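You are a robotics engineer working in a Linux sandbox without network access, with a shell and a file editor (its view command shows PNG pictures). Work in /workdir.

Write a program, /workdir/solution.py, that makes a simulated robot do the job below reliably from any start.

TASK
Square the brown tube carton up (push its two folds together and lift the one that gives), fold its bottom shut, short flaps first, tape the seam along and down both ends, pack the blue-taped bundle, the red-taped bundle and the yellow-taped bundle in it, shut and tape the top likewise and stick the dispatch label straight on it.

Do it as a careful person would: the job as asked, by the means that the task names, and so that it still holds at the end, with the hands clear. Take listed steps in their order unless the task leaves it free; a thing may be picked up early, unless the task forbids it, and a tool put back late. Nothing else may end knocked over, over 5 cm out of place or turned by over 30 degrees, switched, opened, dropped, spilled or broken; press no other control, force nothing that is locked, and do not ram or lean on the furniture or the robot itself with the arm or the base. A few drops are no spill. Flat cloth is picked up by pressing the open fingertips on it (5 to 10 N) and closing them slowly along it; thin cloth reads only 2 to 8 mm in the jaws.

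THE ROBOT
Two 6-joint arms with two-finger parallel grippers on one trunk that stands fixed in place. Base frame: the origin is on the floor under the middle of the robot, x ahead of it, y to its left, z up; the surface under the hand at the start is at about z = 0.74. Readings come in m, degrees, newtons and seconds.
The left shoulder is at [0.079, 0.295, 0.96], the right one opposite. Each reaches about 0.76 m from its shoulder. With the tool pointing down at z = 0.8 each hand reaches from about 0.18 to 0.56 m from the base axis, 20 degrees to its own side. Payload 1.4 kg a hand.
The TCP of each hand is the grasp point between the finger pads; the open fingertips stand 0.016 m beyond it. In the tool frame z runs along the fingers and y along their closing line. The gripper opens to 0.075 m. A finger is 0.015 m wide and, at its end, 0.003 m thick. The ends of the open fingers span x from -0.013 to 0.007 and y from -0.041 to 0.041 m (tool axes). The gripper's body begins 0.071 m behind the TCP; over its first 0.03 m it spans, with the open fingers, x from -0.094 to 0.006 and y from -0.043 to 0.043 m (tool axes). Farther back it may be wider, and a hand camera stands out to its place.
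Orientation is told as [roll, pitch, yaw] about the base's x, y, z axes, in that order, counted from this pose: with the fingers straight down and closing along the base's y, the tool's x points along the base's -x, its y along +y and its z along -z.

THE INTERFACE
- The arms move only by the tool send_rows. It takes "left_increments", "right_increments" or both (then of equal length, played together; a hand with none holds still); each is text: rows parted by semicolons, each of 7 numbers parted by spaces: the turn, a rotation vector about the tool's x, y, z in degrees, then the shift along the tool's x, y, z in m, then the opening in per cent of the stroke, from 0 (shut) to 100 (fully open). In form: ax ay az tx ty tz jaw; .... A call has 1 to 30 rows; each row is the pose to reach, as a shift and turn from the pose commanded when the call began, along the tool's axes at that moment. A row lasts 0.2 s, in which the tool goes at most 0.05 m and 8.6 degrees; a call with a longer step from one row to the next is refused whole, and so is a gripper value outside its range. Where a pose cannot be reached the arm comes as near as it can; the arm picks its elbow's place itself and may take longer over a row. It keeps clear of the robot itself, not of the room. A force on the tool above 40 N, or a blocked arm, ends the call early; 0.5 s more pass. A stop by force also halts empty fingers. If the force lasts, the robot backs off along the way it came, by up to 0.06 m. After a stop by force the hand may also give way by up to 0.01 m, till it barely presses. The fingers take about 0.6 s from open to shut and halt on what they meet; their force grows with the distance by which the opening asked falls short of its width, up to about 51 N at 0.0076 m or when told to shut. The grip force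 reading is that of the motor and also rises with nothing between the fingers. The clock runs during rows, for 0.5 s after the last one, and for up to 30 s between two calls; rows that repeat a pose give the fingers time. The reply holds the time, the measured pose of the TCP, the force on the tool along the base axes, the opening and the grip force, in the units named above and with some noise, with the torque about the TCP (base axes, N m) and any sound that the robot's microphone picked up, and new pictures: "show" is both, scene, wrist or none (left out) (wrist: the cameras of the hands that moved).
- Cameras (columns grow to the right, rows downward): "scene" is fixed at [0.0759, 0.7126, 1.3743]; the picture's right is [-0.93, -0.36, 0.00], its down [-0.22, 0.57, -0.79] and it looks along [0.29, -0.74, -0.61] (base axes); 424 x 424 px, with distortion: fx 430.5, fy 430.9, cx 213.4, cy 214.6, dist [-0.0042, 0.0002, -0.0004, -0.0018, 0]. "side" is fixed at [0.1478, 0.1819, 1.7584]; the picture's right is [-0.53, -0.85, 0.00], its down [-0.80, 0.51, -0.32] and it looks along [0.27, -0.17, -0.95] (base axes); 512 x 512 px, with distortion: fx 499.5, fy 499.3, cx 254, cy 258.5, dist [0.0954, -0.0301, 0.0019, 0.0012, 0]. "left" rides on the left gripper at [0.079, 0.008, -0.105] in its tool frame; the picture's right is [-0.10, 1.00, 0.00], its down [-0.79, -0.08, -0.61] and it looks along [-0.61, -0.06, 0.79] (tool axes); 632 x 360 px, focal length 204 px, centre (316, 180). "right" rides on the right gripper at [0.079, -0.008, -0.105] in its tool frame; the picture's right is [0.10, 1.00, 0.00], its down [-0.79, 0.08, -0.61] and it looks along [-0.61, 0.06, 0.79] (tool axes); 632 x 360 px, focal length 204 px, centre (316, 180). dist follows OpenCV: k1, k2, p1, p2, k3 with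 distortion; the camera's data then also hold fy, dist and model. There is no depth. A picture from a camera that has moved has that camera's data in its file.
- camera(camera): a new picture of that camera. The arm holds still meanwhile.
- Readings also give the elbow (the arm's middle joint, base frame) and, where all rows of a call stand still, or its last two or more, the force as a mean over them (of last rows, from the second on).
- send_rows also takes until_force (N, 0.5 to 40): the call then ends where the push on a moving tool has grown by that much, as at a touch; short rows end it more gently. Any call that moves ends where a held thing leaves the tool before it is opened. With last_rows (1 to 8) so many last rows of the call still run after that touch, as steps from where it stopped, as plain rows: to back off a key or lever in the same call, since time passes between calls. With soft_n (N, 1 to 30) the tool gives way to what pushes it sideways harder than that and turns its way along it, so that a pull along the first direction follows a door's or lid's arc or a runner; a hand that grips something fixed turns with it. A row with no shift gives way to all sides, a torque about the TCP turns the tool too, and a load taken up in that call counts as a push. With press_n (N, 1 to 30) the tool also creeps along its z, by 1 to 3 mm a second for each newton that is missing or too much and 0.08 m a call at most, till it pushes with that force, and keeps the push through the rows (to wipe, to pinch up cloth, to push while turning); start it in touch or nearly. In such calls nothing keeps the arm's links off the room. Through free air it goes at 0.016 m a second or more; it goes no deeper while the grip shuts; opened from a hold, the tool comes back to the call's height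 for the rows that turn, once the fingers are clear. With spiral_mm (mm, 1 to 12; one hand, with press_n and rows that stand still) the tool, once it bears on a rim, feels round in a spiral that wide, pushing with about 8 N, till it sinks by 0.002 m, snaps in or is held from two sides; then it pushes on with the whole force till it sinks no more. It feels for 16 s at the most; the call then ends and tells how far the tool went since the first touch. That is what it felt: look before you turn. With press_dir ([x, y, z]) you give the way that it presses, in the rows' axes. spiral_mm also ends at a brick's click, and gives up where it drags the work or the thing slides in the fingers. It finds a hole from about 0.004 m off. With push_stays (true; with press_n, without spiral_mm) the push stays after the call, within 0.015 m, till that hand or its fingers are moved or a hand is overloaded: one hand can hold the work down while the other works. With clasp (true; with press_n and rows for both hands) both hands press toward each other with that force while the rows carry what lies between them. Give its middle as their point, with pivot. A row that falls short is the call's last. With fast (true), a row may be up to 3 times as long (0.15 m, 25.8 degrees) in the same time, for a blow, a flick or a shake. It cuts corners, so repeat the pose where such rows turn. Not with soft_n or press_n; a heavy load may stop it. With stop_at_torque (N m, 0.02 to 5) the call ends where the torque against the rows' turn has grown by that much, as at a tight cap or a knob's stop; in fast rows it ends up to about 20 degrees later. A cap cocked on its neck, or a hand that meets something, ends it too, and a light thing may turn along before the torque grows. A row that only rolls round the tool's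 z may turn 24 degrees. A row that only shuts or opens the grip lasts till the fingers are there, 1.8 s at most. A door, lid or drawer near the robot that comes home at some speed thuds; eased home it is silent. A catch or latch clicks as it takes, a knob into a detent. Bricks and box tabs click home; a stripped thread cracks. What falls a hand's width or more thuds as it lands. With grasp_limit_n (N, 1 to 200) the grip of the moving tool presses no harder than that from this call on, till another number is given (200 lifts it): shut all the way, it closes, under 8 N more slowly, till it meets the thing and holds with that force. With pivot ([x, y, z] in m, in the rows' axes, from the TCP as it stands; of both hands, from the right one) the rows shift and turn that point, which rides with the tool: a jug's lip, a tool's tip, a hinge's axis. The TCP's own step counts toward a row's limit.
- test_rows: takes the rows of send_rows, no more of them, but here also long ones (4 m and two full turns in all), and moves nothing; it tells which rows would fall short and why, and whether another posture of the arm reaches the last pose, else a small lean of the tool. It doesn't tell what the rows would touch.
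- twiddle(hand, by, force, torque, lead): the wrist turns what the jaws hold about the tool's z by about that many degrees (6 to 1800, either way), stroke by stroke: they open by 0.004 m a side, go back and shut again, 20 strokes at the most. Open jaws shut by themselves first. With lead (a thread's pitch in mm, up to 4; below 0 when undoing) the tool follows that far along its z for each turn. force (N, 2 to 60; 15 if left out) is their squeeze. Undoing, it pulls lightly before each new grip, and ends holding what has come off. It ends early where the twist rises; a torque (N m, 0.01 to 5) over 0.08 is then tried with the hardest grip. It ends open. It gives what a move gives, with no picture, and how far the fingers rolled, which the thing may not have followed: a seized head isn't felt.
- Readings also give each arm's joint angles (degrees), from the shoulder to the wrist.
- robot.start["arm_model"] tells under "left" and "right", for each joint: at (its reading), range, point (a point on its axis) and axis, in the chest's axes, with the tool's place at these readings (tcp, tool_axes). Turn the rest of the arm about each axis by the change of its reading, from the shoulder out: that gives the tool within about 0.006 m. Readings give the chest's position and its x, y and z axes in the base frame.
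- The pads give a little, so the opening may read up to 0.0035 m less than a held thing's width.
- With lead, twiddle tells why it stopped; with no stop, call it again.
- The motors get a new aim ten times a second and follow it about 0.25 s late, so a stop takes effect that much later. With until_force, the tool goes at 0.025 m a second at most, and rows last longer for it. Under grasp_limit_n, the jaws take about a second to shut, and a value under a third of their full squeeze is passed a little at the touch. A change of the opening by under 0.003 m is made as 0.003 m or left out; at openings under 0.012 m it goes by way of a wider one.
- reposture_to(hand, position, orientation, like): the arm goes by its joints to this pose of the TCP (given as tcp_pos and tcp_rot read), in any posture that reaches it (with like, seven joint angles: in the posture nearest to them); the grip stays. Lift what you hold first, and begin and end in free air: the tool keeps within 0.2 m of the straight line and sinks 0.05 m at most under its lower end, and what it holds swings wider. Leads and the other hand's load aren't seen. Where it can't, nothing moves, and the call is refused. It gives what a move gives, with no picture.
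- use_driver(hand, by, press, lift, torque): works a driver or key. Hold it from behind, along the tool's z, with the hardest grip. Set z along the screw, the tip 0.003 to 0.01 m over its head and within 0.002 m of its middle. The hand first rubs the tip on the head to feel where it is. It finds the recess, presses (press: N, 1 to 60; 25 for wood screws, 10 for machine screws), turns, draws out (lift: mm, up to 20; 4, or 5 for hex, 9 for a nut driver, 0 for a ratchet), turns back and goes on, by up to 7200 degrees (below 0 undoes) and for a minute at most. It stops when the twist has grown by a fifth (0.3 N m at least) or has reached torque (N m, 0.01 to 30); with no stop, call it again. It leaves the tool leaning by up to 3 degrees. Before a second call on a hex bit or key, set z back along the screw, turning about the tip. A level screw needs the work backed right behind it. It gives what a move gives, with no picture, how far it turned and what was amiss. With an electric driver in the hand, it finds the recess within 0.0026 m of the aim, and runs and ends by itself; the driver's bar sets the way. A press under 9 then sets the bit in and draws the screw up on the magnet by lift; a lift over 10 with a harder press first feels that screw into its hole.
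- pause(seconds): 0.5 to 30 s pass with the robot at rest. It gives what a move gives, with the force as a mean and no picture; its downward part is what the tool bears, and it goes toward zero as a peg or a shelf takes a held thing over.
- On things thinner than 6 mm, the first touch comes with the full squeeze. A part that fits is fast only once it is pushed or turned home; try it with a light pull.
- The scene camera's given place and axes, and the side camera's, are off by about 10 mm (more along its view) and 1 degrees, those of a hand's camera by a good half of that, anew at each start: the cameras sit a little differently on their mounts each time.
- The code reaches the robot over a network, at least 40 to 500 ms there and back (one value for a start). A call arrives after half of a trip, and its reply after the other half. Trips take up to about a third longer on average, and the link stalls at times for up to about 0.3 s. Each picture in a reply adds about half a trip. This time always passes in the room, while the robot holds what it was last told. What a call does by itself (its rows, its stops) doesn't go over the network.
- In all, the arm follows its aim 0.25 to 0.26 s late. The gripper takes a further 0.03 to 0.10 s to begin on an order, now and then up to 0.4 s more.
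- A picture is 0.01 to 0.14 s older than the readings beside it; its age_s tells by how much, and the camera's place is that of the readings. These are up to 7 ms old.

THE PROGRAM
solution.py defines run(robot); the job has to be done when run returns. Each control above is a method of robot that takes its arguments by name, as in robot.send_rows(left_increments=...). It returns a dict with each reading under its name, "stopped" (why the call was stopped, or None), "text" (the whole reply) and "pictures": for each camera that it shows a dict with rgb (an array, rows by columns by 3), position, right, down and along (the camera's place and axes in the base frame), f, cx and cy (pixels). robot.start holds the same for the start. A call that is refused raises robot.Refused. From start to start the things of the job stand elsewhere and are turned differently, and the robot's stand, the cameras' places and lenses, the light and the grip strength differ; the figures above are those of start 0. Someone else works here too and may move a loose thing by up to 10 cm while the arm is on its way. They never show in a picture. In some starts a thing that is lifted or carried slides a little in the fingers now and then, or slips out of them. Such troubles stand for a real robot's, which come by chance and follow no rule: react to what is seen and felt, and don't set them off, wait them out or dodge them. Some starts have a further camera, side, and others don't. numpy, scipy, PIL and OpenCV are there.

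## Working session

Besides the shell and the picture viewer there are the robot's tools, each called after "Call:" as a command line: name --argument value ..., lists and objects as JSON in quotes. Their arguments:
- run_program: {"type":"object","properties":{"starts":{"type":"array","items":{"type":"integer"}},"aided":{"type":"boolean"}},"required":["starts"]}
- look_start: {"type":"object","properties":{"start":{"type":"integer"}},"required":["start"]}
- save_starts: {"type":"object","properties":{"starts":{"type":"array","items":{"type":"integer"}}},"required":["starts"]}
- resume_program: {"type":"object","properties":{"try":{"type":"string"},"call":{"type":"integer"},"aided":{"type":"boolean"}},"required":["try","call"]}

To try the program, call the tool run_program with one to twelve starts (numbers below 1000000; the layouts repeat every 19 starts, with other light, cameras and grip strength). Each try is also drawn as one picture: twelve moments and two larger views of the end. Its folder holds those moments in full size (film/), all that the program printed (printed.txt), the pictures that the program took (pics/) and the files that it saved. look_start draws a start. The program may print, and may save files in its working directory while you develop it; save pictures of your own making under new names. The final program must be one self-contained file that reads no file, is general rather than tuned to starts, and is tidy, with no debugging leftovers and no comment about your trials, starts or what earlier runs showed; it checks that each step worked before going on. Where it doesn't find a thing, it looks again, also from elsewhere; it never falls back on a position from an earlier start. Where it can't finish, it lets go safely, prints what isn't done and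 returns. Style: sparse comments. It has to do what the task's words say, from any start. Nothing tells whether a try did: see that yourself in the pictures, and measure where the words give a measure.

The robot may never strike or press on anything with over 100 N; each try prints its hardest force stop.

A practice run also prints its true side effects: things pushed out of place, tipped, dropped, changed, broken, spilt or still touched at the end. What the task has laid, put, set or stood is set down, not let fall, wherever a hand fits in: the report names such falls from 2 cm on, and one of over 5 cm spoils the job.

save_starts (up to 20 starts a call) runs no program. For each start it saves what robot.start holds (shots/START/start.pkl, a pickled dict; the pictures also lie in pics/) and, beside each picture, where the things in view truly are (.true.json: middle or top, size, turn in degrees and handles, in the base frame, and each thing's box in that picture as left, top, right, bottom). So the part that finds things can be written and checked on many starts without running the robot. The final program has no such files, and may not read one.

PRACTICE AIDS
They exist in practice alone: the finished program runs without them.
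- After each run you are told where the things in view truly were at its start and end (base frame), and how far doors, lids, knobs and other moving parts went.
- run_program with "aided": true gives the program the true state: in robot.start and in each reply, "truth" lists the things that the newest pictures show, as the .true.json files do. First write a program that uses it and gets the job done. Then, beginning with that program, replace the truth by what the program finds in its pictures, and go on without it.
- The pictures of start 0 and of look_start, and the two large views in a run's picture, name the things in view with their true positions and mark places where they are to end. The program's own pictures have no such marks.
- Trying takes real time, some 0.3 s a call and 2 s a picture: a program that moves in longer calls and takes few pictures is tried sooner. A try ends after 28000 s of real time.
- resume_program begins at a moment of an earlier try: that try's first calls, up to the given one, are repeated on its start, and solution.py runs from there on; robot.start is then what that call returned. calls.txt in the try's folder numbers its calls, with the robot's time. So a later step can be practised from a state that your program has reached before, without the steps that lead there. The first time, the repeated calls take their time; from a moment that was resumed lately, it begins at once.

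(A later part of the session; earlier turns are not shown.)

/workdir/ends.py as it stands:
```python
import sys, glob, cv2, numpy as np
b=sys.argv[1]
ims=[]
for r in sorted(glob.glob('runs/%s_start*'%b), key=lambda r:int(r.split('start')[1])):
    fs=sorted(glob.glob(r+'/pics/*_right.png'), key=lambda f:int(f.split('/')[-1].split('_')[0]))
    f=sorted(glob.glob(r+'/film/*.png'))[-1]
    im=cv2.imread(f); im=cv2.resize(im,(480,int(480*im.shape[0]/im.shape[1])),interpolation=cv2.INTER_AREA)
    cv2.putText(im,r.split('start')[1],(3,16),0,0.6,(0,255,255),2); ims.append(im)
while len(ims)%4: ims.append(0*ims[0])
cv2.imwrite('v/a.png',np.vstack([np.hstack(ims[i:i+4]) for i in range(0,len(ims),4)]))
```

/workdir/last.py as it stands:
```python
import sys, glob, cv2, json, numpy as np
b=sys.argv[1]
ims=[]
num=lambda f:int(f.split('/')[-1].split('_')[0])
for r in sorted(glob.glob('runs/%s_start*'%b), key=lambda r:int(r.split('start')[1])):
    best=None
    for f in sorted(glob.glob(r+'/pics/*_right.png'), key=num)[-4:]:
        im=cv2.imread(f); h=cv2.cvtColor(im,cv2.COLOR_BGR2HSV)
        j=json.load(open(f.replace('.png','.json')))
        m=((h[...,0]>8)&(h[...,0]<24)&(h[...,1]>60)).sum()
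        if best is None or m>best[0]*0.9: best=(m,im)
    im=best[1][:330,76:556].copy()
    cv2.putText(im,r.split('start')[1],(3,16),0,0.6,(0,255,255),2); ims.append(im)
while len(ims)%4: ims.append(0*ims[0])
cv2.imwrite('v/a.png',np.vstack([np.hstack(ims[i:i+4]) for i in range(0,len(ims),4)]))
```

```bash
cd /workdir; for d in runs/165_start*; do echo "$d: $(wc -c < $d/printed.txt)"; done; ./py last.py 165; cp v/a.png v/l165.png; ./py ends.py 165; cp v/a.png v/e165.png; cat src/90_packing.py; cat dry.py
```

```text
runs/165_start127: 0
runs/165_start128: 0
runs/165_start129: 0
runs/165_start130: 0
runs/165_start131: 0
runs/165_start132: 0
runs/165_start134: 0
runs/165_start135: 133
runs/165_start136: 0
runs/165_start137: 0
runs/165_start138: 0
runs/165_start139: 0


# ---------------------------------------------------------------- turning the carton over

class Turning(Taping):
    @plan(swing=(-20, 10, 50), left_lean=(50, 65, 78), camera=EITHER, right_lean=(40, 55, 68))
    def toppling(self, carton, c):
        foot = carton.wall(3).along(CARD / 2, 0, -carton.height)

        def left(angle, height, out=0.0):
            return with_point(TIP, foot.turned(ry(angle)) @ vec(out, 0, height), foot.R @ aim(180 + c.swing, c.left_lean, 90 * sign(c.camera)))

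        def right(angle, out=0.0):
            return with_point(TIP, foot.turned(ry(angle)) @ vec(-0.167 - out, 0, 0.155), foot.R @ ry(0.3 * angle) @ aim(0, c.right_lean))

        lefts = left(column(0, 20, 45, 80, 82), column(0.045, 0.045, 0.15, 0.155, 0.24), column(0.03, 0, 0, 0, 0))
        ease = least(self.ease(self.stance("left", lefts), self.stance("right", right(column(0, 20, 45, 45, 45), column(0.03, 0, 0, 0, 0)), 90)),
                     self.room(Box(foot, (-0.17, -0.125, 0), (0.185, 0.125, 0.17))), self.room(Box(foot, (-0.1, -0.125, 0.1), (0.12, 0.125, 0.25))),
                     self.support(Box(foot, (0, -0.11, 0), (0.185, 0.11, 0))) + 5)
        return SimpleNamespace(ease=ease, left=left, right=right, ready={"left": (left(0, 0.045, 0.03), 0), "right": (right(0, 0.03), 90)})

    def topple(self):
        """The right hand tips the carton over; the left first stops its foot, then catches it and lets it down."""
        m, upright = self.prepare(self.toppling), self.carton
        first = vec(0, 5, 10, 15, 20)
        self.move(0.05, left=m.left(0, 0.045, 0.003), right=m.right(0, 0.004))
        self.move(0.05, left=m.left(first, 0.045), right=m.right(first))
        self.move(0.12, left=[m.left(20, 0.045, 0.02), m.left(45, 0.15)])
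        self.move(0.05, right=m.right(vec(25, 30, 35, 40, 45)))
        self.move(0.06, left=[m.left(vec(55, 65), 0.15), m.left(vec(72, 80), 0.155), m.left(82, 0.24)])
        self.place(upright.tipped(3))
        self.review(HANDS, upright)

    def lay_down(self):
        def uses(carton):
            return [(self.toppling, carton), (self.grasping, carton.tipped(3), "right")]

        if self.well_placed(uses, 10, self.sliding, self.slide, x=(0.3, 0.43, 0.6), y=(-0.32, -0.13, 0.1), yaw=(140, 178, 215)):
            self.topple()

    def turn_over(self, *uses):
        def advance():
            self.raise_up(*uses) if isinstance(self.carton, Lying) else self.lay_down()

        self.tipping = True
        self.persist(lambda: self.carton.sealed and not isinstance(self.carton, Lying), advance, 9)
        self.tipping = False


# ---------------------------------------------------------------- packing

# The hand's way in: its place along the carton, its height over the table, and its shares of the lean and of the way to a slot.
WAY_IN = np.array([(-0.015, 0.265, 1, 0), (-0.015, 0.225, 1, 0), (0.004, 0.215, 0.75, 0), (0.002, 0.185, 0, 0), (0, 0.13, 0, 0),
                   (0, 0.09, 0, 0.46), (0, 0.055, 0, 1), (0, 0.035, 0, 1)])
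SLOTS = (0.041, -0.047, -0.003)
TABLE_SPOTS = dict(x=(0.28, 0.39, 0.58), y=(-0.3, 0.0, 0.25), yaw=(65, 95, 140))


class Packing(Turning):
    @plan(lean=(10, 20, 24), near_tilt=(3, 10, 17, 1), far_tilt=(-26, -18, -12, 1), middle_tilt=(-14, -2, 6, 1))
    def packing(self, carton, c):
        def put(across, along, height, leant, aside, turn=0.0):
            tilt = c.middle_tilt + sum((tilt - c.middle_tilt) * np.clip((across - SLOTS[2]) / (slot - SLOTS[2]), 0, 1)
                                       for slot, tilt in zip(SLOTS, (c.near_tilt, c.far_tilt)))
            return carton.at @ Pose(vec(along, aside * across, height), rz(aside * turn) @ rx(aside * tilt) @ aim(180, leant * c.lean))

        above = self.stance("left", put(SLOTS[0], *WAY_IN[[0, 2, 3]].T[..., None]))
        inside = [self.stance("left", put(slot, *WAY_IN[6:].T[..., None])) for slot in SLOTS]
        ease = least(*map(self.ease, [above, *inside]), *[15 + arm.gap(carton.leaf(k), FINGERS) for arm in inside for k in range(4)])
        return SimpleNamespace(ease=ease, put=put, ready={"left": (put(SLOTS[0], *WAY_IN[0]), 0)})

    def back_out(self, m, slot):
        self.move(0.1, left=[self.aimed("left").along(z=-0.04), m.put(slot, 0, vec(0.14, 0.2, 0.245), vec(0, 0.25, 0.75), 0)])

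    def lower_in(self, bundle, m, way, slid=Pose()):
        slot = max(SLOTS, key=lambda slot: min([0.035] + [abs(slot - taken) for taken in self.packed.values()]))
        way = (m.put(slot, *way.T) @ slid).listed()
        self.move(0.06, left=way[:-1])
        self.set_down(bundle, way[-1], 62)
        self.at[bundle.name], self.retakes = self.carton.at.along(y=slot), 0
        self.back_out(m, slot)

    def put_in(self, bundle):
        at = self.at[bundle.name]
        if self.best(self.taking, at, bundle, self.carton, lean=(0, 0, 0)).ease < 5:
            stays = self.stands_well(lambda carton: [(self.taking, at, bundle, carton)], 3, **TABLE_SPOTS)
            self.park(bundle)
            if not stays:
                return
        self.lift(bundle, self.taking, bundle, self.carton, lean=(0, 0, 0))
        m, meant = self.prepare(self.packing), self.grips[bundle.name]
        self.check_grip(bundle)
        self.lower_in(bundle, m, WAY_IN, meant.inv() @ self.grips[bundle.name])

    def look_inside(self):
        self.peer("left", self.carton.at @ vec(BAND, 0, 0), slope=(70, 85, 89), distance=(0.26, 0.32, 0.45), avoid=self.wary(0.03))

    def retake(self, bundle):
        """A bundle that has fallen into the carton is taken up again and laid in its place. The jaws work their way down between its neighbours."""
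        self.retakes -= 1
        self.boxes.pop(bundle.name, None)
        self.look_inside()
        views, shaded = self.shoot("left", screens=self.boxes["carton"]), banded(bundle.in_shade)
        m = self.prepare(self.packing)
        views += self.shoot("left", screens=self.boxes["carton"])
        inside = (np.abs(self.carton.at.inv() @ PLAN)[..., :2] < (0.03, 0.07)).all(-1)
        place, score = find(views, shaded.probes, self.carton.at.yaw + np.arange(-25, 26, 5), inside)
        if score < 0.3:
            return self.look_for(bundle)
        fit = adjust(lambda v: shaded.shapes(spot(*v).moved(z=2 * CARD)), place, (0.01, 0.01, 4), views, (8, 4, 3))
        self.at[bundle.name] = spot(*fit.values)
        lying = self.carton.at.inv() @ self.at[bundle.name]
        along, across, _ = np.clip(lying.p, (-0.012, SLOTS[1], 0), (0.012, -SLOTS[1], 0))
        way = m.put(across, *(WAY_IN + np.outer(WAY_IN[:, 3], (along, 0, 0, 0))).T, wrap(lying.yaw, 180)).listed()
        self.grip("left", 66)
        self.move(0.06, left=[*way, pushing("left", way[-1].moved(z=-0.004), -4 * UP)])
        for jaw in (45, 64, 45, 64, 0):
            self.grip("left", jaw, bundle.squeeze)
        if not self.holds(bundle) or self.width("left") > bundle.widths[1]:
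            self.grip("left", 62)
            return self.back_out(m, across)
        self.grips[bundle.name] = with_point(TIP, vec(0, 0, 0.009), aim(180))
        self.hold("left", self.grips[bundle.name], bundle.balls, bundle.weight)
        self.move(0.06, left=way[::-1])
        self.lower_in(bundle, m, WAY_IN)

    def lies_inside(self, bundle):
        return self.carton.bulk().distance(self.at[bundle.name].p[None] + 0.03 * UP) < -0.01

    def shows_inside(self, bundle):
        points = self.carton.at @ vec(*np.meshgrid(np.arange(-0.1, 0.1, 0.005), np.arange(-0.075, 0.076, 0.005)), 0.035)
        return (evidence(self.shoot("left"), bundle.in_shade, points) > 0.3).sum() > 6

    def confirm_packed(self, bundle):
        if not self.shows_inside(bundle):
            self.look_inside()
            if not self.shows_inside(bundle):
                self.look_for(bundle)
        if not self.lies_inside(bundle):
            raise Trouble("the %s is not in the carton" % bundle.name)
        self.boxes.pop(bundle.name, None)
        self.packed[bundle.name] = (self.carton.at.inv() @ self.at[bundle.name].p)[1]

    def advance_packing(self, bundle):
        if self.lies_inside(bundle):
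            self.retake(bundle) if self.retakes else self.confirm_packed(bundle)
        elif self.stands_well(lambda carton: [(self.packing, carton)], 3, **FOLDING_SPOTS):
            self.put_in(bundle)

    def pack(self):
        self.packed = {}
        for bundle in BUNDLES:
            self.retakes = 3
            self.persist(lambda: bundle.name in self.packed, lambda: self.advance_packing(bundle), 8)


# ---------------------------------------------------------------- labelling

LABEL_BALLS = np.array([(x, y, LABEL_HEIGHT - 0.008 - 0.35 * (x + 0.045), 0.016) for x in (-0.02, 0.01, 0.04) for y in (-0.024, 0, 0.024)])
NIPPED = vec(0.012 - LABEL_HALF[0], 0, 0)


class Labelling(Packing):
    @plan(swing=(-35, 0, 35, 8), lean=(55, 70, 80), camera=EITHER, end=EITHER, along=(-0.04, 0, 0.04, 8), pad_yaw=(-180, 0, 180, 0), pad_lean=(5, 35, 65))
    def labelling(self, carton, hand, c):
        place = carton.frame @ Pose(vec(c.along, 0.038, CARD / 2), rz(90 + 90 * sign(c.end)))

        def grip(lean, ahead=0.0, up=0.0):
            return with_point(TIP, NIPPED + vec(ahead, 0, up), ry(90 - lean) @ aim(c.swing, 90, 90 * sign(c.camera)))

        def taken(back=0.0, up=0.0):
            return self.at[LABEL.name] @ grip(c.lean, -back, LABEL_HEIGHT + up)

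        def laid(ahead, up, slid=Pose()):
            return place @ slid.inv() @ grip(c.lean - 5, ahead - 0.005, up)

        def pad(up):
            return place @ with_point(TIP, vec(0.025, 0, up), aim(c.pad_yaw, c.pad_lean))

        taking = self.stance(hand, taken(column(0.035, 0, 0.04), column(0.01, 0, 0.07)), 35)
        laying = self.stance(hand, laid(column(0.02, 0, -0.04), column(0.09, 0.006, 0.025)))
        ease = least(self.ease(taking, avoid=[carton.bulk()], without=[LABEL.name]), 10 + laying.gap(carton.bulk(), FINGERS),
                     self.ease(laying, self.stance(OTHER[hand], pad(column(0.11, 0, 0)), 30)))
        return SimpleNamespace(ease=ease, grip=grip, taken=taken, laid=laid, pad=pad, place=place, ready={hand: (taken(0.035, 0.01), 35)})

    def label_shows(self, views, at):
        """The fit of a label that lies flat at about this pose, or None."""
        fit = adjust(lambda v: LABEL.shapes(at @ spot(*v, z=-LABEL_HEIGHT)), (0, 0, 0), (0.01, 0.01, 5), views, (20, 10, 5, 3))
        return fit if fit.share > 0.5 and fit.matched > 20 else None

    def label_in_hand(self, hand, flat):
        """How the drooping label is shifted and turned in the fingers."""
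        def sheet(v):
            at = flat @ spot(*v[:3], z=0) @ Pose(NIPPED, ry(v[3]) @ rx(v[4]))
            edges = [at @ vec(x, vec(-1, 1) * LABEL_HALF[1], -v[5] * x * x) for x in np.linspace(-0.012, 0.102, 4)]
            return [("white", [np.vstack(pair) for pair in zip(edges, edges[1:])])]

        other = OTHER[hand]
        self.peer(other, flat.p, slope=(45, 70, 89), distance=(0.17, 0.22, 0.4), avoid=self.wary(0.03))
        fit = adjust(sheet, (0, 0, 0, 0, 0, 1), (0.004, 0.004, 5, 8, 6, 1), self.views_of_load(hand, other, *self.fixed), (20, 10, 5, 3))
        return spot(*fit.values[:3], z=0) if fit.share > 0.6 and fit.matched > 20 else Pose()

    def take_label(self, hand, m):
        self.stand_by(m)
        if not self.check(LABEL, hand):
            return False
        at = self.at[LABEL.name]
        seen = adjust(lambda v: LABEL.shapes(at @ spot(*v)), np.zeros(4), (0.02, 0.02, 4, 0.02), self.shoot(hand), (14, 8, 4, 3))
        if seen.share > 0.5 and norm(seen.values[:2]) < 0.02:
            self.at[LABEL.name] = at @ spot(*seen.values)
        self.move(0.05, **{hand: m.taken(-self.deeper)})
        self.exact(**{hand: m.taken(-self.deeper, 0.011)})
        self.grip(hand, 0)
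        if self.width(hand) > 0.002:
            self.grip(hand, 35)
            self.move(0.05, **{hand: m.ready[hand][0]})
            self.deeper = -0.004
            return False
        self.move(0.06, **{hand: m.taken(vec(0.01, 0.04, 0.05), vec(0.015, 0.07, 0.12))})
        self.hold(hand, m.grip(m.c.lean, up=LABEL_HEIGHT), LABEL_BALLS)
        if self.label_shows(self.views_of_load(hand, hand, *self.fixed), self.at[LABEL.name].moved(z=LABEL_HEIGHT)):
            self.hold(hand)
            self.deeper = (self.deeper + 0.005) % 0.02
            return False
        self.label = "in hand"
        return True

    def lay_label(self, hand, m):
        """One hand lays the label down, far end first, and lets go of it once the other presses on it."""
        other = OTHER[hand]
        self.go(hand, m.laid(0.02, 0.09), 0.15)
        self.grip(other, 30)
        slid = self.label_in_hand(hand, self.tool(hand) @ m.grip(90).inv())
        self.go(other, m.pad(0.11))
        self.inspect(HANDS)
        m = self.suited(self.labelling, self.carton, hand, m.c)
        self.label = "laid"
        self.hold(hand)
        self.move(0.04, **{hand: m.laid(vec(0.02, 0.017, 0.012, 0.006, 0), vec(0.09, 0.06, 0.04, 0.02, 0.006), slid)})
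        self.move(0.06, **{other: [m.pad(0.03), m.pad(0.004), pushing(other, m.pad(0), -5 * UP)]})
        self.grip(hand, 20)
        self.move(0.04, **{hand: m.laid(vec(-0.025, -0.04), vec(0.012, 0.025), slid)})
        self.move(0.06, **{other: [m.pad(0.003), m.pad(0.09)]})
        self.rest(other, hand)

    def advance_label(self):
        carton = self.carton
        if self.label == "laid":
            return self.wipe(carton.frame @ self.label_place)
        if self.label == "on feeder":
            self.labeller = max(HANDS, key=lambda hand: self.best(self.labelling, carton, hand).ease)
        hand, m = self.labeller, self.best(self.labelling, carton, self.labeller, **self.label_grip)
        if self.label == "on feeder" and m.ease < 5:
            for hand in HANDS:
                goal, ease = self.best_spot(lambda at: [(self.labelling, carton.but(at=at), hand), (self.sliding, carton, at)],
                                            x=(0.3, carton.at.p[0], 0.6), y=(-0.3, carton.at.p[1], 0.25), yaw=(100, carton.at.yaw % 360, 200))
                if ease > m.ease + 5:
                    return self.slide(goal)
        if self.label == "in hand" or self.take_label(self.labeller, m):
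            self.label_grip = {name: getattr(m.c, name) for name in ("swing", "lean", "camera")}
            self.label_place = carton.frame.inv() @ m.place
            self.lay_label(self.labeller, m)

    def stick(self):
        self.label, self.label_grip, self.deeper = "on feeder", {}, 0.0
        self.persist(lambda: self.label == "rubbed down", self.advance_label, 8)
        place = self.carton.frame @ self.label_place
        self.rest("left")
        self.peer("right", place.p, slope=(50, 75, 89), avoid=self.wary(0.03))
        fit = self.label_shows(self.shoot("right", *self.fixed), place)
        if not fit or abs(fit.values[2]) > 8:
            raise Trouble("the label does not lie straight on the carton")

    @plan(turn=(-25, 0, 25), end=EITHER, lean=(-10, 15, 45), hold_at=(-0.1, 0, 0.1, 1), hold_yaw=(-180, 0, 180, 0), hold_lean=(10, 45, 65))
    def wiping(self, carton, hand, place, c):
        def pad(along, up):
            return place @ with_point(TIP, vec(along * sign(c.end), 0, up), aim(90 - 90 * sign(c.end) + c.turn, c.lean))

        def steady(up):
            return carton.frame @ with_point(TIP, vec(c.hold_at, -0.068, up), aim(c.hold_yaw, c.hold_lean))

        arms = self.stance(hand, pad(column(0.05, 0.05, -0.05), column(0.05, 0, 0)), 75), self.stance(OTHER[hand], steady(column(0.05, 0, 0)))
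        return SimpleNamespace(ease=self.ease(*arms), pad=pad, steady=steady, ready={hand: (pad(0.045, 0.05), 25), OTHER[hand]: (steady(0.05), 0)})

    def wipe(self, place):
        """One hand steadies the carton while the other rubs the label down."""
        hand = max(HANDS, key=lambda hand: self.best(self.wiping, self.carton, hand, place).ease)
        other, m = OTHER[hand], self.best(self.wiping, self.carton, hand, place)
        self.stand_by(m)
        self.move(0.08, **{other: [m.steady(0.006), pushing(other, m.steady(0.002), -5 * UP)]})
        self.bear_down(other, 10)
        for jaw in (25, 70):
            self.move(0.08, jaw={hand: jaw}, **{hand: [m.pad(0.048, 0.015), m.pad(0.048, 0.003)]})
            self.move(0.05, **{hand: [pushing(hand, m.pad(vec(0.048, -0.052), 0), -4 * UP), m.pad(-0.052, 0.015)]})
        self.move(0.08, **{hand: m.pad(0.045, 0.05), other: [m.steady(0.006), m.steady(0.05)]})
        self.label = "rubbed down"

    def gun_at_home(self):
        far, turned = self.at[GUN.name].gap(self.homes[GUN.name]) if GUN.name in self.homes else (0, 0)
        return far < 0.025 and turned < 12

    def finish(self):
        self.persist(self.gun_at_home, lambda: self.bring_gun(self.homes[GUN.name]))
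        self.rest()

    def give_up(self):
        for step in (self.free_hands, self.finish):
            try:
                step()
            except (Trouble, self.robot.Refused):
                pass
"""offline: plans only, truth layouts"""
from lib import *
from lay import layout
GUNS={0:(0.343,-0.448,5),3:(0.772,-0.074,50),10:(0.343,-0.498,5),11:(0.736,-0.109,50),12:(0.343,-0.598,5),14:(0.343,-0.478,5),15:(0.493,-0.498,5),16:(0.493,-0.498,5),17:(0.393,-0.498,5)}
def world(k,cls):
    job=cls(Fake(start_of(k))); T={n:list(v.values())[0] for n,v in layout(k).items()}
    g=T.get('blue tape gun'); g=(*g['centre'][:2],g['yaw']) if g else GUNS[k]; job.note(GUN,g); F=spot(g[0],g[1],g[2]-5)
    for b in BUNDLES: t=T[b.name.replace(' ','-taped ')]; job.note(b,(*t['centre'][:2],t['yaw']+90))
    t=T['dispatch label']; job.note(LABEL,(*t['centre'][:2],t['yaw']+90))
    t=T.get('leaflet'); L=spot(*t['centre'][:2],t['yaw']+90) if t and t['centre'][0]>0.3 else F.along(0.32,0.5); L=L.along(-0.096); job.note(LEAFLET,(*L.p[:2],L.yaw))
    job.table=Box(F,(-0.21,-0.23,-1),(0.42,0.82,1)); job.boxes['walls']=[Box(F,(0.4,-2,-1),(1,2,1)),Box(F,(-2,-2,-1),(2,-0.21,1))]
    cells=PLAN+UP*TABLE; m=np.uint8((job.table.distance(cells)<0.005)|(Box(F,(-0.6,0.82,-1),(0.42,1.4,1)).distance(cells)<0.005)&(PLAN[...,0]>0.19))
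    job.footing=CELL*(cv2.distanceTransform(m,cv2.DIST_L2,3)-cv2.distanceTransform(1-m,cv2.DIST_L2,3))
    t=T['brown tube carton']; job.place(Lying(spot(*t['centre'][:2],t['yaw']),2)); return job
def cs(c): return ' '.join('%s=%.3g'%(k,v) for k,v in vars(c).items() if k!='ease')
def sp(P): return '(%.2f %.2f %.0f)'%(*P.p[:2],P.yaw)
def parked(job,out):
    for b in sorted(BUNDLES,key=lambda b:-norm(job.at[b.name].p-job.carton.at.p)):
        m=job.best(job.taking,job.at[b.name],b,job.carton); goal=job.parking_place(b,m.grip)
        if goal: job.note(b,(*goal.p[:2],goal.yaw)); out.append('%s %.0f l%.0f>%s'%(b.name[0],m.ease,m.c.lean,sp(goal)))
        else: out.append('%s stays %s'%(b.name[0],[int(np.min(x)) for x in job.parking(job.at[b.name],b,m.grip)]))
PARAMS=0
def why(job,method,*given,c=None,below=15):
    """names the low scores of a plan"""
    c=c or job.best(method,*given).c; found=[]; n=[0]; cls=type(job)
    def add(name,s):
        s=np.ravel(s)
        if s.min()<below: found.append('%d:%s@%d=%.0f'%(n[0],name,s.argmin(),s.min()))
    def ball(s,b,first=0):
        d=b.distance(s.centres[...,first:-3,:])-s.radii[first:-3]; return first+d.reshape(-1,d.shape[-1]).min(0).argmin()
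    def ease(*st,beside=None,touch=(),avoid=(),without=()):
        n[0]+=1
        for o in (*st[1:],beside):
            if o: add('apart',st[0].apart(o))
        for s in st:
            h=s.hand[0].upper(); q=s.q-job.offset[s.hand]; lim=np.minimum(q-LOW,HIGH-q)
            add(h+'q%d'%(1+lim.reshape(-1,6).min(0).argmin()),5+3*lim.min(-1)); add(h+'reach',4+1500*s.reach)
            for name,g in job.boxes.items():
                if name not in ('carton',*without):
                    for i,b in enumerate(g): add('%s.%d-%s%d'%(h,ball(s,b),name.split()[0],i),s.gap(b))
            for i,b in enumerate(avoid): add('%s.%d-avoid%d'%(h,ball(s,b),i),s.gap(b))
            for i,b in enumerate((TABLE_TOP,*touch)): add('%s.%d-%s'%(h,ball(s,b,FINGERS),'touch%d'%(i-1) if i else 'table'),s.gap(b,FINGERS))
        return cls.ease(job,*st,beside=beside,touch=touch,avoid=avoid,without=without)
    def room(box,without=()):
        n[0]+=1; keep=job.boxes
        for name,g in keep.items():
            if name not in ('carton',*without): job.boxes={name:g}; add('room-'+name.split()[0],cls.room(job,box))
        job.boxes=keep; return cls.room(job,box,without)
    def support(box): add('support',15+cls.support(job,box)); return cls.support(job,box)
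    job.ease,job.room,job.support=ease,room,support
    try: m=method(*given,c)
    finally: del job.ease,job.room,job.support
    return '%s %.0f %s%s'%(method.__name__,np.min(m.ease),'[%s] '%cs(c) if PARAMS else '',' '.join(sorted(found,key=lambda f:float(f.split('=')[1]))[:4]))
def resumed(run,call,cls=None):
    """the job as it stood at a checkpoint"""
    k=int(run.split('start')[1]); job=(cls or Labelling)(Fake(start_of(k%19))); job.__dict__.update(load('runs/%s/ck_%d.pkl'%(run,call)))
    job.reply=dict(job.reply)
    for h in HANDS: job.reply[h+'_tcp_pos']=job.told[h].p; job.reply[h+'_tcp_rot']=Rotation.from_matrix(job.told[h].R@DOWN.T).as_euler('xyz',degrees=True)
    return job
def views_of(job,path):
    out=[]
    for d in load(path):
        v=object.__new__(View); v.__dict__.update(d); out.append(job.develop(v))
    return out
```

```bash
cd /workdir; cat src/65_planning.py; cat src/95_run.py; ls runs/165_start135; cat runs/165_start135/printed.txt; ls runs | grep -E "start(2|21|40|59|78|97|116|135|154|173|192)$"
```

```text
# ---------------------------------------------------------------- planning

EITHER = (-1, 0, 1, 0)


def plan(**ranges):
    """Marks a method that works a motion out, and rates its ease, for values within these ranges."""
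    def mark(method):
        method.ranges = ranges
        return method
    return mark


def sign(value):
    return np.where(value < 0, -1.0, 1.0)


class Planner(Eyes):
    tipping = False

    def __init__(self, robot):
        super().__init__(robot)
        self.grips, self.homes, self.moves, self.confirmed, self.located = {}, {}, 0, None, None

    def best(self, method, *given, **ranges):
        return self.suited(method, *given, search(lambda c: [method(*given, c).ease], effort=2, **{**method.ranges, **ranges}))

    def suited(self, method, *given):
        motion = method(*given)
        motion.c, motion.ease = given[-1], np.min(motion.ease)
        return motion

    def best_spot(self, uses, **ranges):
        """The spot that suits all its uses, each a planning method with its arguments. Gives the spot and its ease.

        Each spot tries several variants of each use; those that did well at good spots are bred on."""
        rng, stock, variants = np.random.default_rng(3), {}, 8

        def rated(spots):
            for k, (method, *given) in enumerate(uses(spot(*np.repeat(spots, variants, 0).T))):
                low, wished, high, _, named = spans(method.ranges)
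                size = (len(spots) * variants, len(low))
                parents = rng.choice(stock.get(k, [wished]), size[0]) + rng.normal(size=size) * (high - low) * rng.choice((0, 0.04, 0.12), size)
                trials = np.where(rng.random(size) < (0.08 if stock else 0.7), rng.uniform(low, high, size), np.clip(parents, low, high))
                ease = method(*given, named(trials.T)).ease.reshape(-1, variants)
                yield np.column_stack([ease.max(1), trials.reshape(*ease.shape, -1)[np.arange(len(ease)), ease.argmax(1)]])

        def score(c):
            fittest = [np.vstack(parts) for parts in zip(*map(rated, np.array_split(vec(c.x, c.y, c.yaw), len(c.x) // 60)))]
            eases = [trials[:, 0] for trials in fittest]
            good = np.argsort(-np.minimum(eases, 15).sum(0))[:len(c.x) // 4]
            stock.update({k: trials[good, 1:] for k, trials in enumerate(fittest)})
            return eases

        c = search(score, effort=2, **ranges)
        return spot(c.x, c.y, c.yaw), c.ease

    def well_placed(self, uses, enough, moving, move, *given, **ranges):
        """Tells whether the carton's spot suits some uses; if there is a clearly better one, moves it there instead."""
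        carton = self.carton
        ease = min(self.best(*use).ease for use in uses(carton))
        if ease < max(enough - 4 * self.moves, -6):
            goal, better = self.best_spot(lambda at: [*uses(carton.but(at=at)), (moving, carton, *given, at)], **ranges)
            if better > ease + 4 and (np.array(carton.at.gap(goal)) > (0.012, 3)).any():
                self.moves += 1
                move(*given, goal)
                return False
        self.moves = 0
        return True

    def room(self, box, without=()):
        """The ease for a thing that fills this box."""
        points = box.points((7, 5, 3))
        gaps = [np.minimum(other.distance(points).min(-1), box.distance(other.points()).min(-1)) for other in self.obstacles("carton", *without)]
        return least(*[8 + 1000 * gap for gap in gaps])

    def support(self, box):
        """How far inside the edge of table and bench a box stands."""
        cells = np.round((box.points((5, 3, 1)) - PLAN[0, 0]) / CELL).astype(int)
        return least(1000 * self.footing[tuple(np.clip(cells[..., k], 0, PLAN.shape[k] - 1) for k in range(2))].min(-1))

    # ------------------------------------------------------------ keeping track of things

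    def place(self, carton):
        self.carton = carton
        self.boxes["carton"] = carton.boxes()

    def fit(self, guess, views, doubt, reaches):
        def carton(v):
            return guess.but(at=spot(*v[:3]), corner=v[3], flaps=v[4:])

        values = np.array([*guess.at.p[:2], guess.at.yaw, guess.corner, *guess.flaps])
        fit = adjust(lambda v: carton(v).shapes(), values, np.multiply((0.01, 0.01, 3, 3, 4, 4, 4, 4), doubt), views, reaches, finest=0.0016)
        fit.carton = carton(fit.values)
        return fit

    def inspect(self, hands, doubt=1, enough=0.6):
        """Corrects the carton's place and shape from where the cameras are now. Tells whether they show it about as expected."""
        fit = self.fit(self.carton, self.shoot(*hands, *self.fixed), doubt, (20, 10, 5, 3))
        if fit.share > enough:
            self.place(fit.carton)
        return fit.share > enough

    def review(self, hands, *others):
        """Sees what has become of the carton: what was expected, or else one of the others."""
        if not self.inspect(hands, 2):
            self.locate(self.carton, *others)

    def locate(self, *guesses):
        """Looks for the carton with the hands clear, wherever near its guessed places it may be."""
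        guesses = guesses or [self.carton]
        for attempt in range(3):
            views = []
            for hand in HANDS:
                target = guesses[0].frame @ vec(0, 0, -DEPTH / 2)
                if self.peer(hand, target, slope=(20, 55 - 12 * attempt, 80), distance=(0.25, 0.36, 0.6), avoid=self.wary(0.06)):
                    views += self.shoot(hand)
            views += self.shoot(*self.fixed)
            fits = [self.fit(guess, views, 3, (24, 12, 6, 3)) for guess in guesses]
            if max(fit.share for fit in fits) < 0.75:
                shifts = np.arange(-0.15, 0.16, 0.03)
                trials = [guess.but(at=guess.at.moved(x, y).turned(rz(turn)))
                          for guess in guesses for x in shifts for y in shifts for turn in (-40, -20, 0, 20, 40)]
                trials.sort(key=lambda trial: -overlap(views, *trial.shapes()[0]))
                for kind in (Carton, Lying):
                    fits += [self.fit(trial, views, 4, (30, 20, 12, 6, 3)) for trial in [trial for trial in trials if type(trial) is kind][:5]]
            fit = max(fits, key=lambda fit: fit.share * fit.matched * (1.15 if type(fit.carton) is type(guesses[0]) else 1))
            if fit.share > 0.65 - 0.04 * attempt:
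                self.located = fit.carton
                return self.place(fit.carton)
        raise Trouble("the carton cannot be made out")

    def wary(self, margin):
        points = np.vstack([box.points() for box in self.boxes["carton"]])
        return [Box(Pose(), points.min(0) - margin, points.max(0) + margin)]

    def check(self, thing, *hands):
        """Corrects a thing's place from where the cameras are now; if it has gone, finds it anew and says so."""
        at, views = self.at[thing.name], self.shoot(*hands, *self.fixed, screens=self.boxes["carton"])
        fit = adjust(lambda v: thing.shapes(spot(*v)), (*at.p[:2], at.yaw), (0.008, 0.008, 3), views, (14, 7, 4, 3))
        if fit.share > thing.share and fit.matched > 15:
            self.note(thing, fit.values)
            return at.gap(self.at[thing.name])[0] < 0.015
        if at is self.confirmed:
            return True
        self.look_for(thing)
        self.confirmed = self.at[thing.name] if at.gap(self.at[thing.name])[0] < 0.01 else None
        return False

    def look_for(self, thing):
        near, views, screens = self.at[thing.name].p, [], self.boxes["carton"]
        for hand in sorted(HANDS, key=lambda hand: norm(ROOT[hand] - near)) * 2:
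            self.reach(OTHER[hand], REST[OTHER[hand]])
            if self.peer(hand, near, slope=(35, 50 if views else 70, 89), distance=(0.22, 0.33, 0.6), avoid=[LOW_DOWN]):
                more = self.shoot(hand, *self.fixed, screens=screens)
                views += more
                for some in (more, more[:1], views):
                    place = self.spy(thing, some, near)
                    if place is not None:
                        return self.note(thing, place)
        for more in self.sweep(screens):
            views += more
            place = self.spy(thing, views)
            if place is not None:
                return self.note(thing, place)
        raise Trouble("the %s is nowhere to be seen" % thing.name)

    # ------------------------------------------------------------ getting there and away

    def rest(self, *hands):
        for hand in hands or HANDS:
            if self.aimed(hand).gap(REST[hand])[0] > 0.01:
                self.go(hand, REST[hand])

    def stand_by(self, motion):
        """Takes the hands to where a motion begins, and a hand that it does not use out of the way."""
        if motion.ease < -7:
            raise Trouble("there is no room for the arms")
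        for hand in set(HANDS) - set(motion.ready):
            self.rest(hand)
        for hand, (pose, jaw) in motion.ready.items():
            jaw = self.jaw[hand] if self.load[hand][0] else jaw
            self.grip(hand, jaw)
            if not jaw and not self.load[hand][0] and self.width(hand) > 0.0015:
                raise Trouble("the fingers have caught on something")
            if self.stance(hand, pose, jaw, self.held[hand]).apart(self.stance(OTHER[hand])) < min(motion.ease, 30) - 2:
                self.rest(OTHER[hand])
            self.go(hand, pose)

    def prepare(self, method, *given, **ranges):
        """Plans a motion at the carton, goes to its beginning, and suits it to what is seen from there."""
        motion = self.best(method, self.carton, *given, **ranges)
        self.stand_by(motion)
        expected = self.carton
        if not self.inspect(motion.ready, 1, 0.35 if expected is self.located else 0.5) or expected.at.gap(self.carton.at)[0] > 0.02:
            raise Trouble("the carton is not where it was")
        return self.suited(method, self.carton, *given, motion.c)

    def withdraw(self):
        """Lets go of the carton and draws the hands back from whatever they touch."""
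        carrying = [thing.hand for thing in (GUN, *BUNDLES) if thing.name in self.grips]
        for hand in HANDS:
            self.settle(hand)
            if hand not in carrying and self.jaw[hand] == 0 and self.width(hand) > 0.001:
                self.grip(hand, 40 + min(60, 100 * self.width(hand) / STROKE))
            if min(self.stance(hand).gap(box) for box in [TABLE_TOP, *self.obstacles("trunk")]) > 20:
                continue
            tool, other = self.tool(hand), self.stance(OTHER[hand])
            away = lambda c: tool.along(z=-c.back).moved(z=c.up)

            def score(c):
                arm = self.stance(hand, away(c), self.jaw[hand], self.held[hand])
                return [self.ease(arm, beside=other, avoid=[TABLE_TOP, *self.boxes.get("carton", ())])]

            try:
                self.move(0.06, **{hand: away(search(score, back=(0, 0.05, 0.09), up=(0, 0.02, 0.12)))})
            except Trouble:
                pass

    # ------------------------------------------------------------ carrying things

    def holds(self, thing):
        return self.width(thing.hand) > thing.widths[0]

    def grasp(self, thing, method, *given, **ranges):
        """Closes the fingers on a thing on the table."""
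        hand = thing.hand
        for _ in range(5):
            motion = self.best(method, self.at[thing.name], *given, **ranges)
            self.stand_by(motion)
            if not self.check(thing, hand):
                continue
            self.homes.setdefault(thing.name, self.at[thing.name])
            pose = self.at[thing.name] @ motion.grip
            self.move(0.08, **{hand: [pose.moved(z=0.04), pose.moved(z=0.01)]})
            self.exact(0.002, **{hand: pose})
            if self.tool(hand).gap(pose)[0] < thing.leeway:
                self.grip(hand, 0, thing.squeeze)
            if self.holds(thing) and self.width(hand) < thing.widths[1]:
                self.grips[thing.name] = motion.grip
                self.hold(hand, motion.grip, thing.balls, thing.weight)
                del self.boxes[thing.name]
                return motion
            self.grip(hand, thing.jaw)
            self.move(0.1, **{hand: pose.moved(z=0.06)})
            self.look_for(thing)
        raise Trouble("the %s cannot be taken hold of" % thing.name)

    def lift(self, thing, method, *given, **ranges):
        grip = self.grasp(thing, method, *given, **ranges).grip
        self.move(0.06, **{thing.hand: (self.at[thing.name] @ grip).moved(z=0.025)})
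        self.check_grip(thing)

    def views_of_load(self, hand, *cameras):
        balls, self.held[hand] = self.held[hand], NOTHING
        views = self.shoot(*cameras)
        self.held[hand] = balls
        return views

    def check_grip(self, thing):
        """Sees how a carried thing has slid between the pads. A little is allowed for; after more it has to be taken anew."""
        views, tool, meant = self.views_of_load(thing.hand, thing.hand), self.tool(thing.hand), self.grips[thing.name]
        if not self.holds(thing):
            raise Trouble("the %s has slipped out" % thing.name)
        fits = [adjust(lambda v: thing.shapes(tool @ nudge(v) @ meant.inv()), (0, 0, down, 0, tilt, 0), (0.006, 0.002, 0.005, 1.5, 4, 1), views, (24, 12, 6, 3))
                for down, tilt in ((0, 0), (0.012, 0), (0.026, 0), (0, -12), (0, 12))]
        fit = max(fits, key=lambda fit: fit.share * (1.25 if fit is fits[0] else 1))
        if fit.share > 0.4 and fit.matched > 15:
            self.grips[thing.name] = meant @ nudge(fit.values * (1, 0, 1, 0, 1, 0)).inv()
            self.hold(thing.hand, self.grips[thing.name], thing.balls, thing.weight)
            if norm(fit.values[:3]) > 0.012 or abs(fit.values[4]) > 7:
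                raise Trouble("the %s has slid in the fingers" % thing.name)
        return fit

    def set_down(self, thing, pose, jaw):
        """Lowers a thing from just above its place, and lets go."""
        self.move(0.05, **{thing.hand: pose.moved(z=0.006)})
        self.hold(thing.hand)
        self.move(0.05, **{thing.hand: pose})
        self.grip(thing.hand, jaw)
        del self.grips[thing.name]

    def lay(self, thing, goal):
        pose = goal @ self.grips[thing.name]
        if self.aimed(thing.hand).gap(pose)[0] > 0.035:
            self.go(thing.hand, pose.moved(z=0.03))
        self.set_down(thing, pose, thing.jaw)
        self.note(thing, (*goal.p[:2], goal.yaw))
        self.move(0.1, **{thing.hand: pose.moved(z=0.06)})
        self.check(thing, thing.hand)

    def free_hands(self):
        """Lays a carried thing back where it was, or finds it where it has fallen."""
        lost = {}
        for thing in (GUN, *BUNDLES):
            if thing.name in self.grips and not self.holds(thing):
                lost[thing.name] = self.tool(thing.hand) @ self.grips.pop(thing.name).inv()
                self.note(thing, (*lost[thing.name].p[:2], lost[thing.name].yaw))
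                self.hold(thing.hand)
        self.withdraw()
        for thing in (GUN, *BUNDLES):
            if thing.name in self.grips:
                self.lay(thing, self.at[thing.name])
            elif thing.name in lost:
                self.look_for(thing)

    def guesses(self, carton=None):
        """The shapes that the carton may have come to."""
        carton = carton or self.carton
        if isinstance(carton, Lying):
            return [carton, carton.upended()] if carton.sealed else [carton] + [carton.but(corner=corner) for corner in (88, 45, 20, 4)]
        if self.tipping and not carton.sealed:
            return [carton, carton.tipped(1), carton.tipped(3)]
        return [carton] + [carton.but(flaps=flaps) for flaps in FLAP_STAGES]

    def persist(self, done, advance, patience=6):
        """Takes step after step, looking afresh after any trouble, until the result is there."""
        troubles, self.boxes["trunk"] = [], GUARDED
        while len(troubles) < patience:
            try:
                if troubles:
                    self.free_hands()
                    self.locate(*self.guesses())
                for _ in range(14):
                    if done():
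                        return
                    advance()
                raise Trouble("the steps lead nowhere")
            except (Trouble, self.robot.Refused) as trouble:
                troubles.append(trouble)
        raise Trouble(troubles[-1])


# ---------------------------------------------------------------- the job

def run(robot):
    job = Labelling(robot)
    steps = [("find the things", job.survey), ("clear the work place", job.clear_table), ("square the carton up", job.square_up),
             ("stand it bottom up", job.stand_up), ("shut and tape the bottom", job.close),
             ("turn it top up", lambda: job.turn_over(job.packing)), ("pack the bundles", job.pack), ("shut and tape the top", job.close),
             ("stick the label on", job.stick), ("put the tape gun back", job.finish)]
    for k, (_, step) in enumerate(steps):
        try:
            step()
        except (Trouble, robot.Refused) as trouble:
            print("Not done: %s. Reason: %s." % ("; ".join(name for name, _ in steps[k:]), trouble))
            return job.give_up()
calls.txt
film
film.png
pics
printed.txt
solution.py
Not done: pack the bundles; shut and tape the top; stick the label on; put the tape gun back. Reason: there is no room for the arms.
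104_start2
105_start2
123_start2
127_start2
129_start2
134_start2
136_start21
141_start40
142_start59
145_start78
146_start97
153_start116
165_start135
```

View /workdir/v/l165.png

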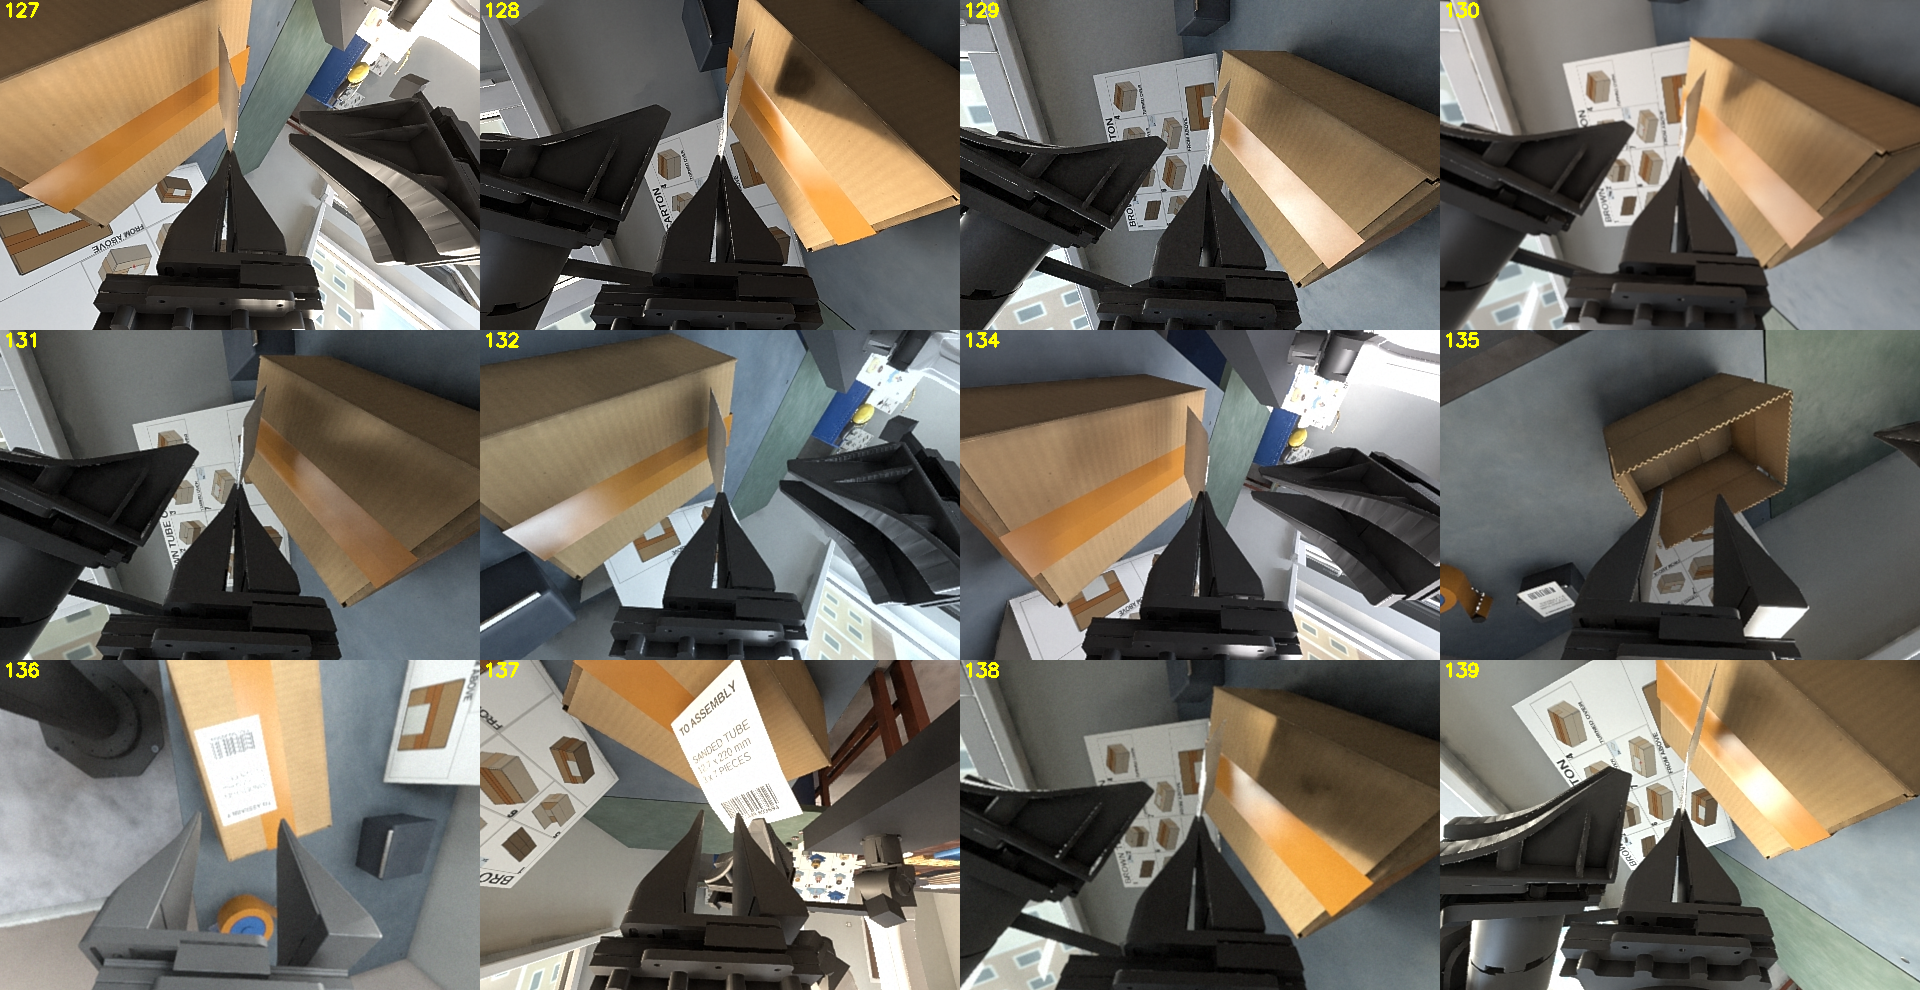

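View /workdir/runs/165_start135/film.png

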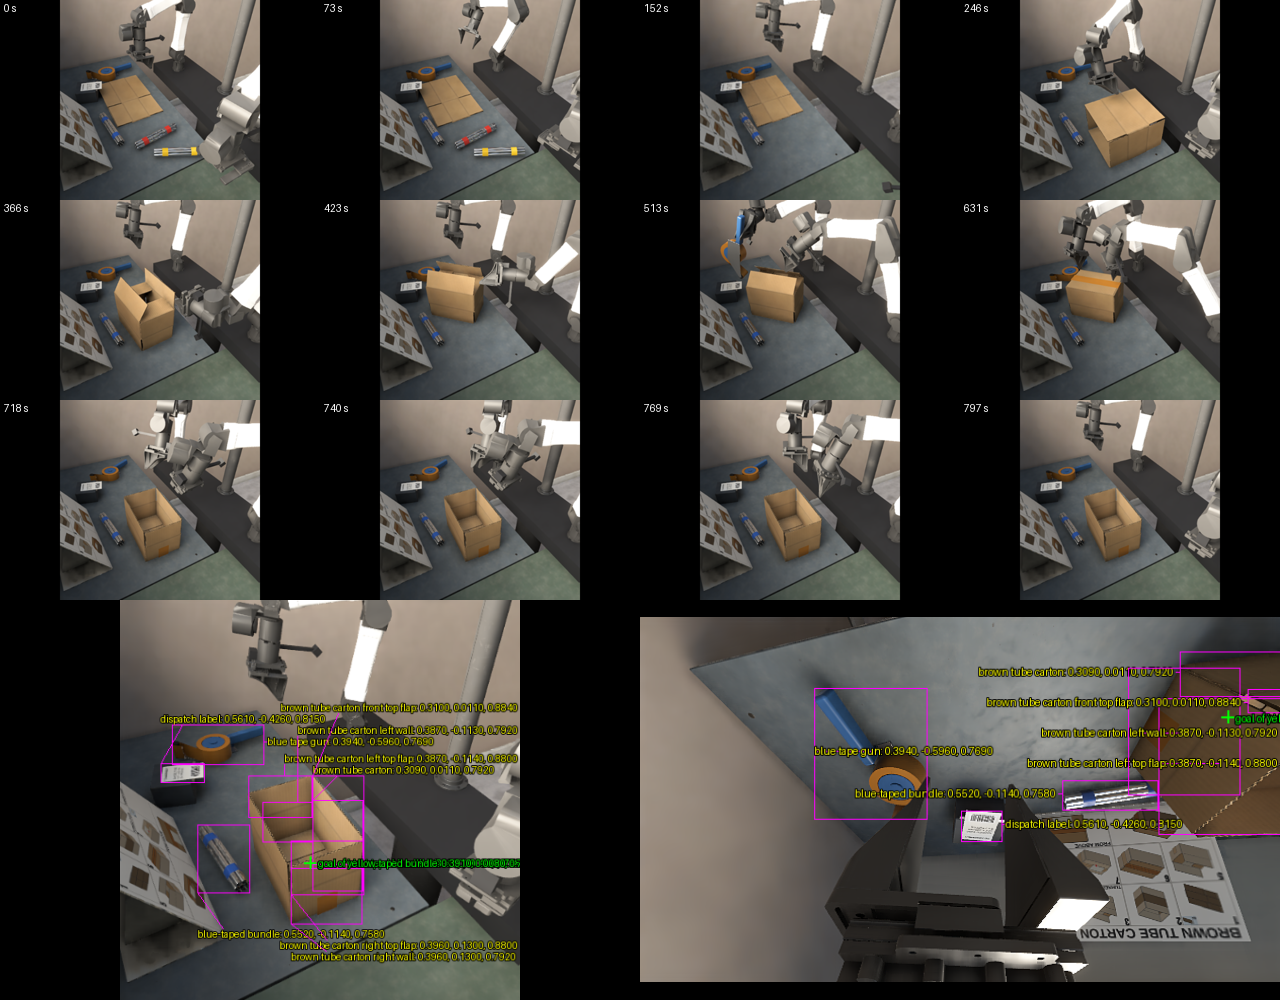

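```bash
cd /workdir; cat > last2.py <<'E'
import sys, glob, cv2, numpy as np
b=sys.argv[1]; ims=[]
num=lambda f:int(f.split('/')[-1].split('_')[0])
for r in sorted(glob.glob('runs/%s_start*'%b), key=lambda r:int(r.split('start')[1])):
    f=sorted(glob.glob(r+'/pics/*_right.png'), key=num)[-1]
    im=cv2.imread(f)[:330,76:556].copy()
    cv2.putText(im,r.split('start')[1],(3,16),0,0.6,(0,255,255),2); ims.append(im)
while len(ims)%4: ims.append(0*ims[0])
cv2.imwrite('v/a.png',np.vstack([np.hstack(ims[i:i+4]) for i in range(0,len(ims),4)]))
E
./py last2.py 165; cut -c1-150 runs/165_start135/calls.txt | sed -n '1,6p'; wc -l runs/165_start135/calls.txt; ls runs/165_start135/pics | grep png | head -70 | tr '\n' ' '; ls shots | tr '\n' ' '
```

```text
1 1.0 s reposture_to
2 2.2 s send_rows
3 2.3 s camera
4 2.4 s camera
5 3.4 s reposture_to
6 7.7 s send_rows
486 runs/165_start135/calls.txt
000_left.png 000_right.png 000_scene.png 000_side.png 003_scene.png 004_side.png 008_left.png 010_left.png 013_left.png 015_left.png 017_left.png 019_left.png 022_left.png 024_left.png 026_left.png 029_scene.png 030_side.png 032_right.png 035_right.png 038_right.png 040_right.png 042_right.png 045_right.png 047_right.png 051_right.png 054_right.png 055_scene.png 056_side.png 059_left.png 064_left.png 065_scene.png 066_side.png 072_left.png 080_left.png 081_scene.png 082_side.png 084_left.png 085_scene.png 086_side.png 093_left.png 101_left.png 102_scene.png 103_side.png 110_left.png 111_right.png 112_scene.png 113_side.png 119_left.png 120_right.png 121_scene.png 122_side.png 127_left.png 128_right.png 129_scene.png 130_side.png 152_left.png 153_right.png 154_scene.png 155_side.png 159_left.png 160_right.png 161_scene.png 162_side.png 172_left.png 173_right.png 174_scene.png 175_side.png 178_right.png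 179_scene.png 180_side.png 0 1 10 11 119 12 120 121 122 123 124 125 126 127 128 129 13 130 131 132 133 134 135 136 137 14 15 16 17 18 2 3 4 5 6 7 8 9 
```

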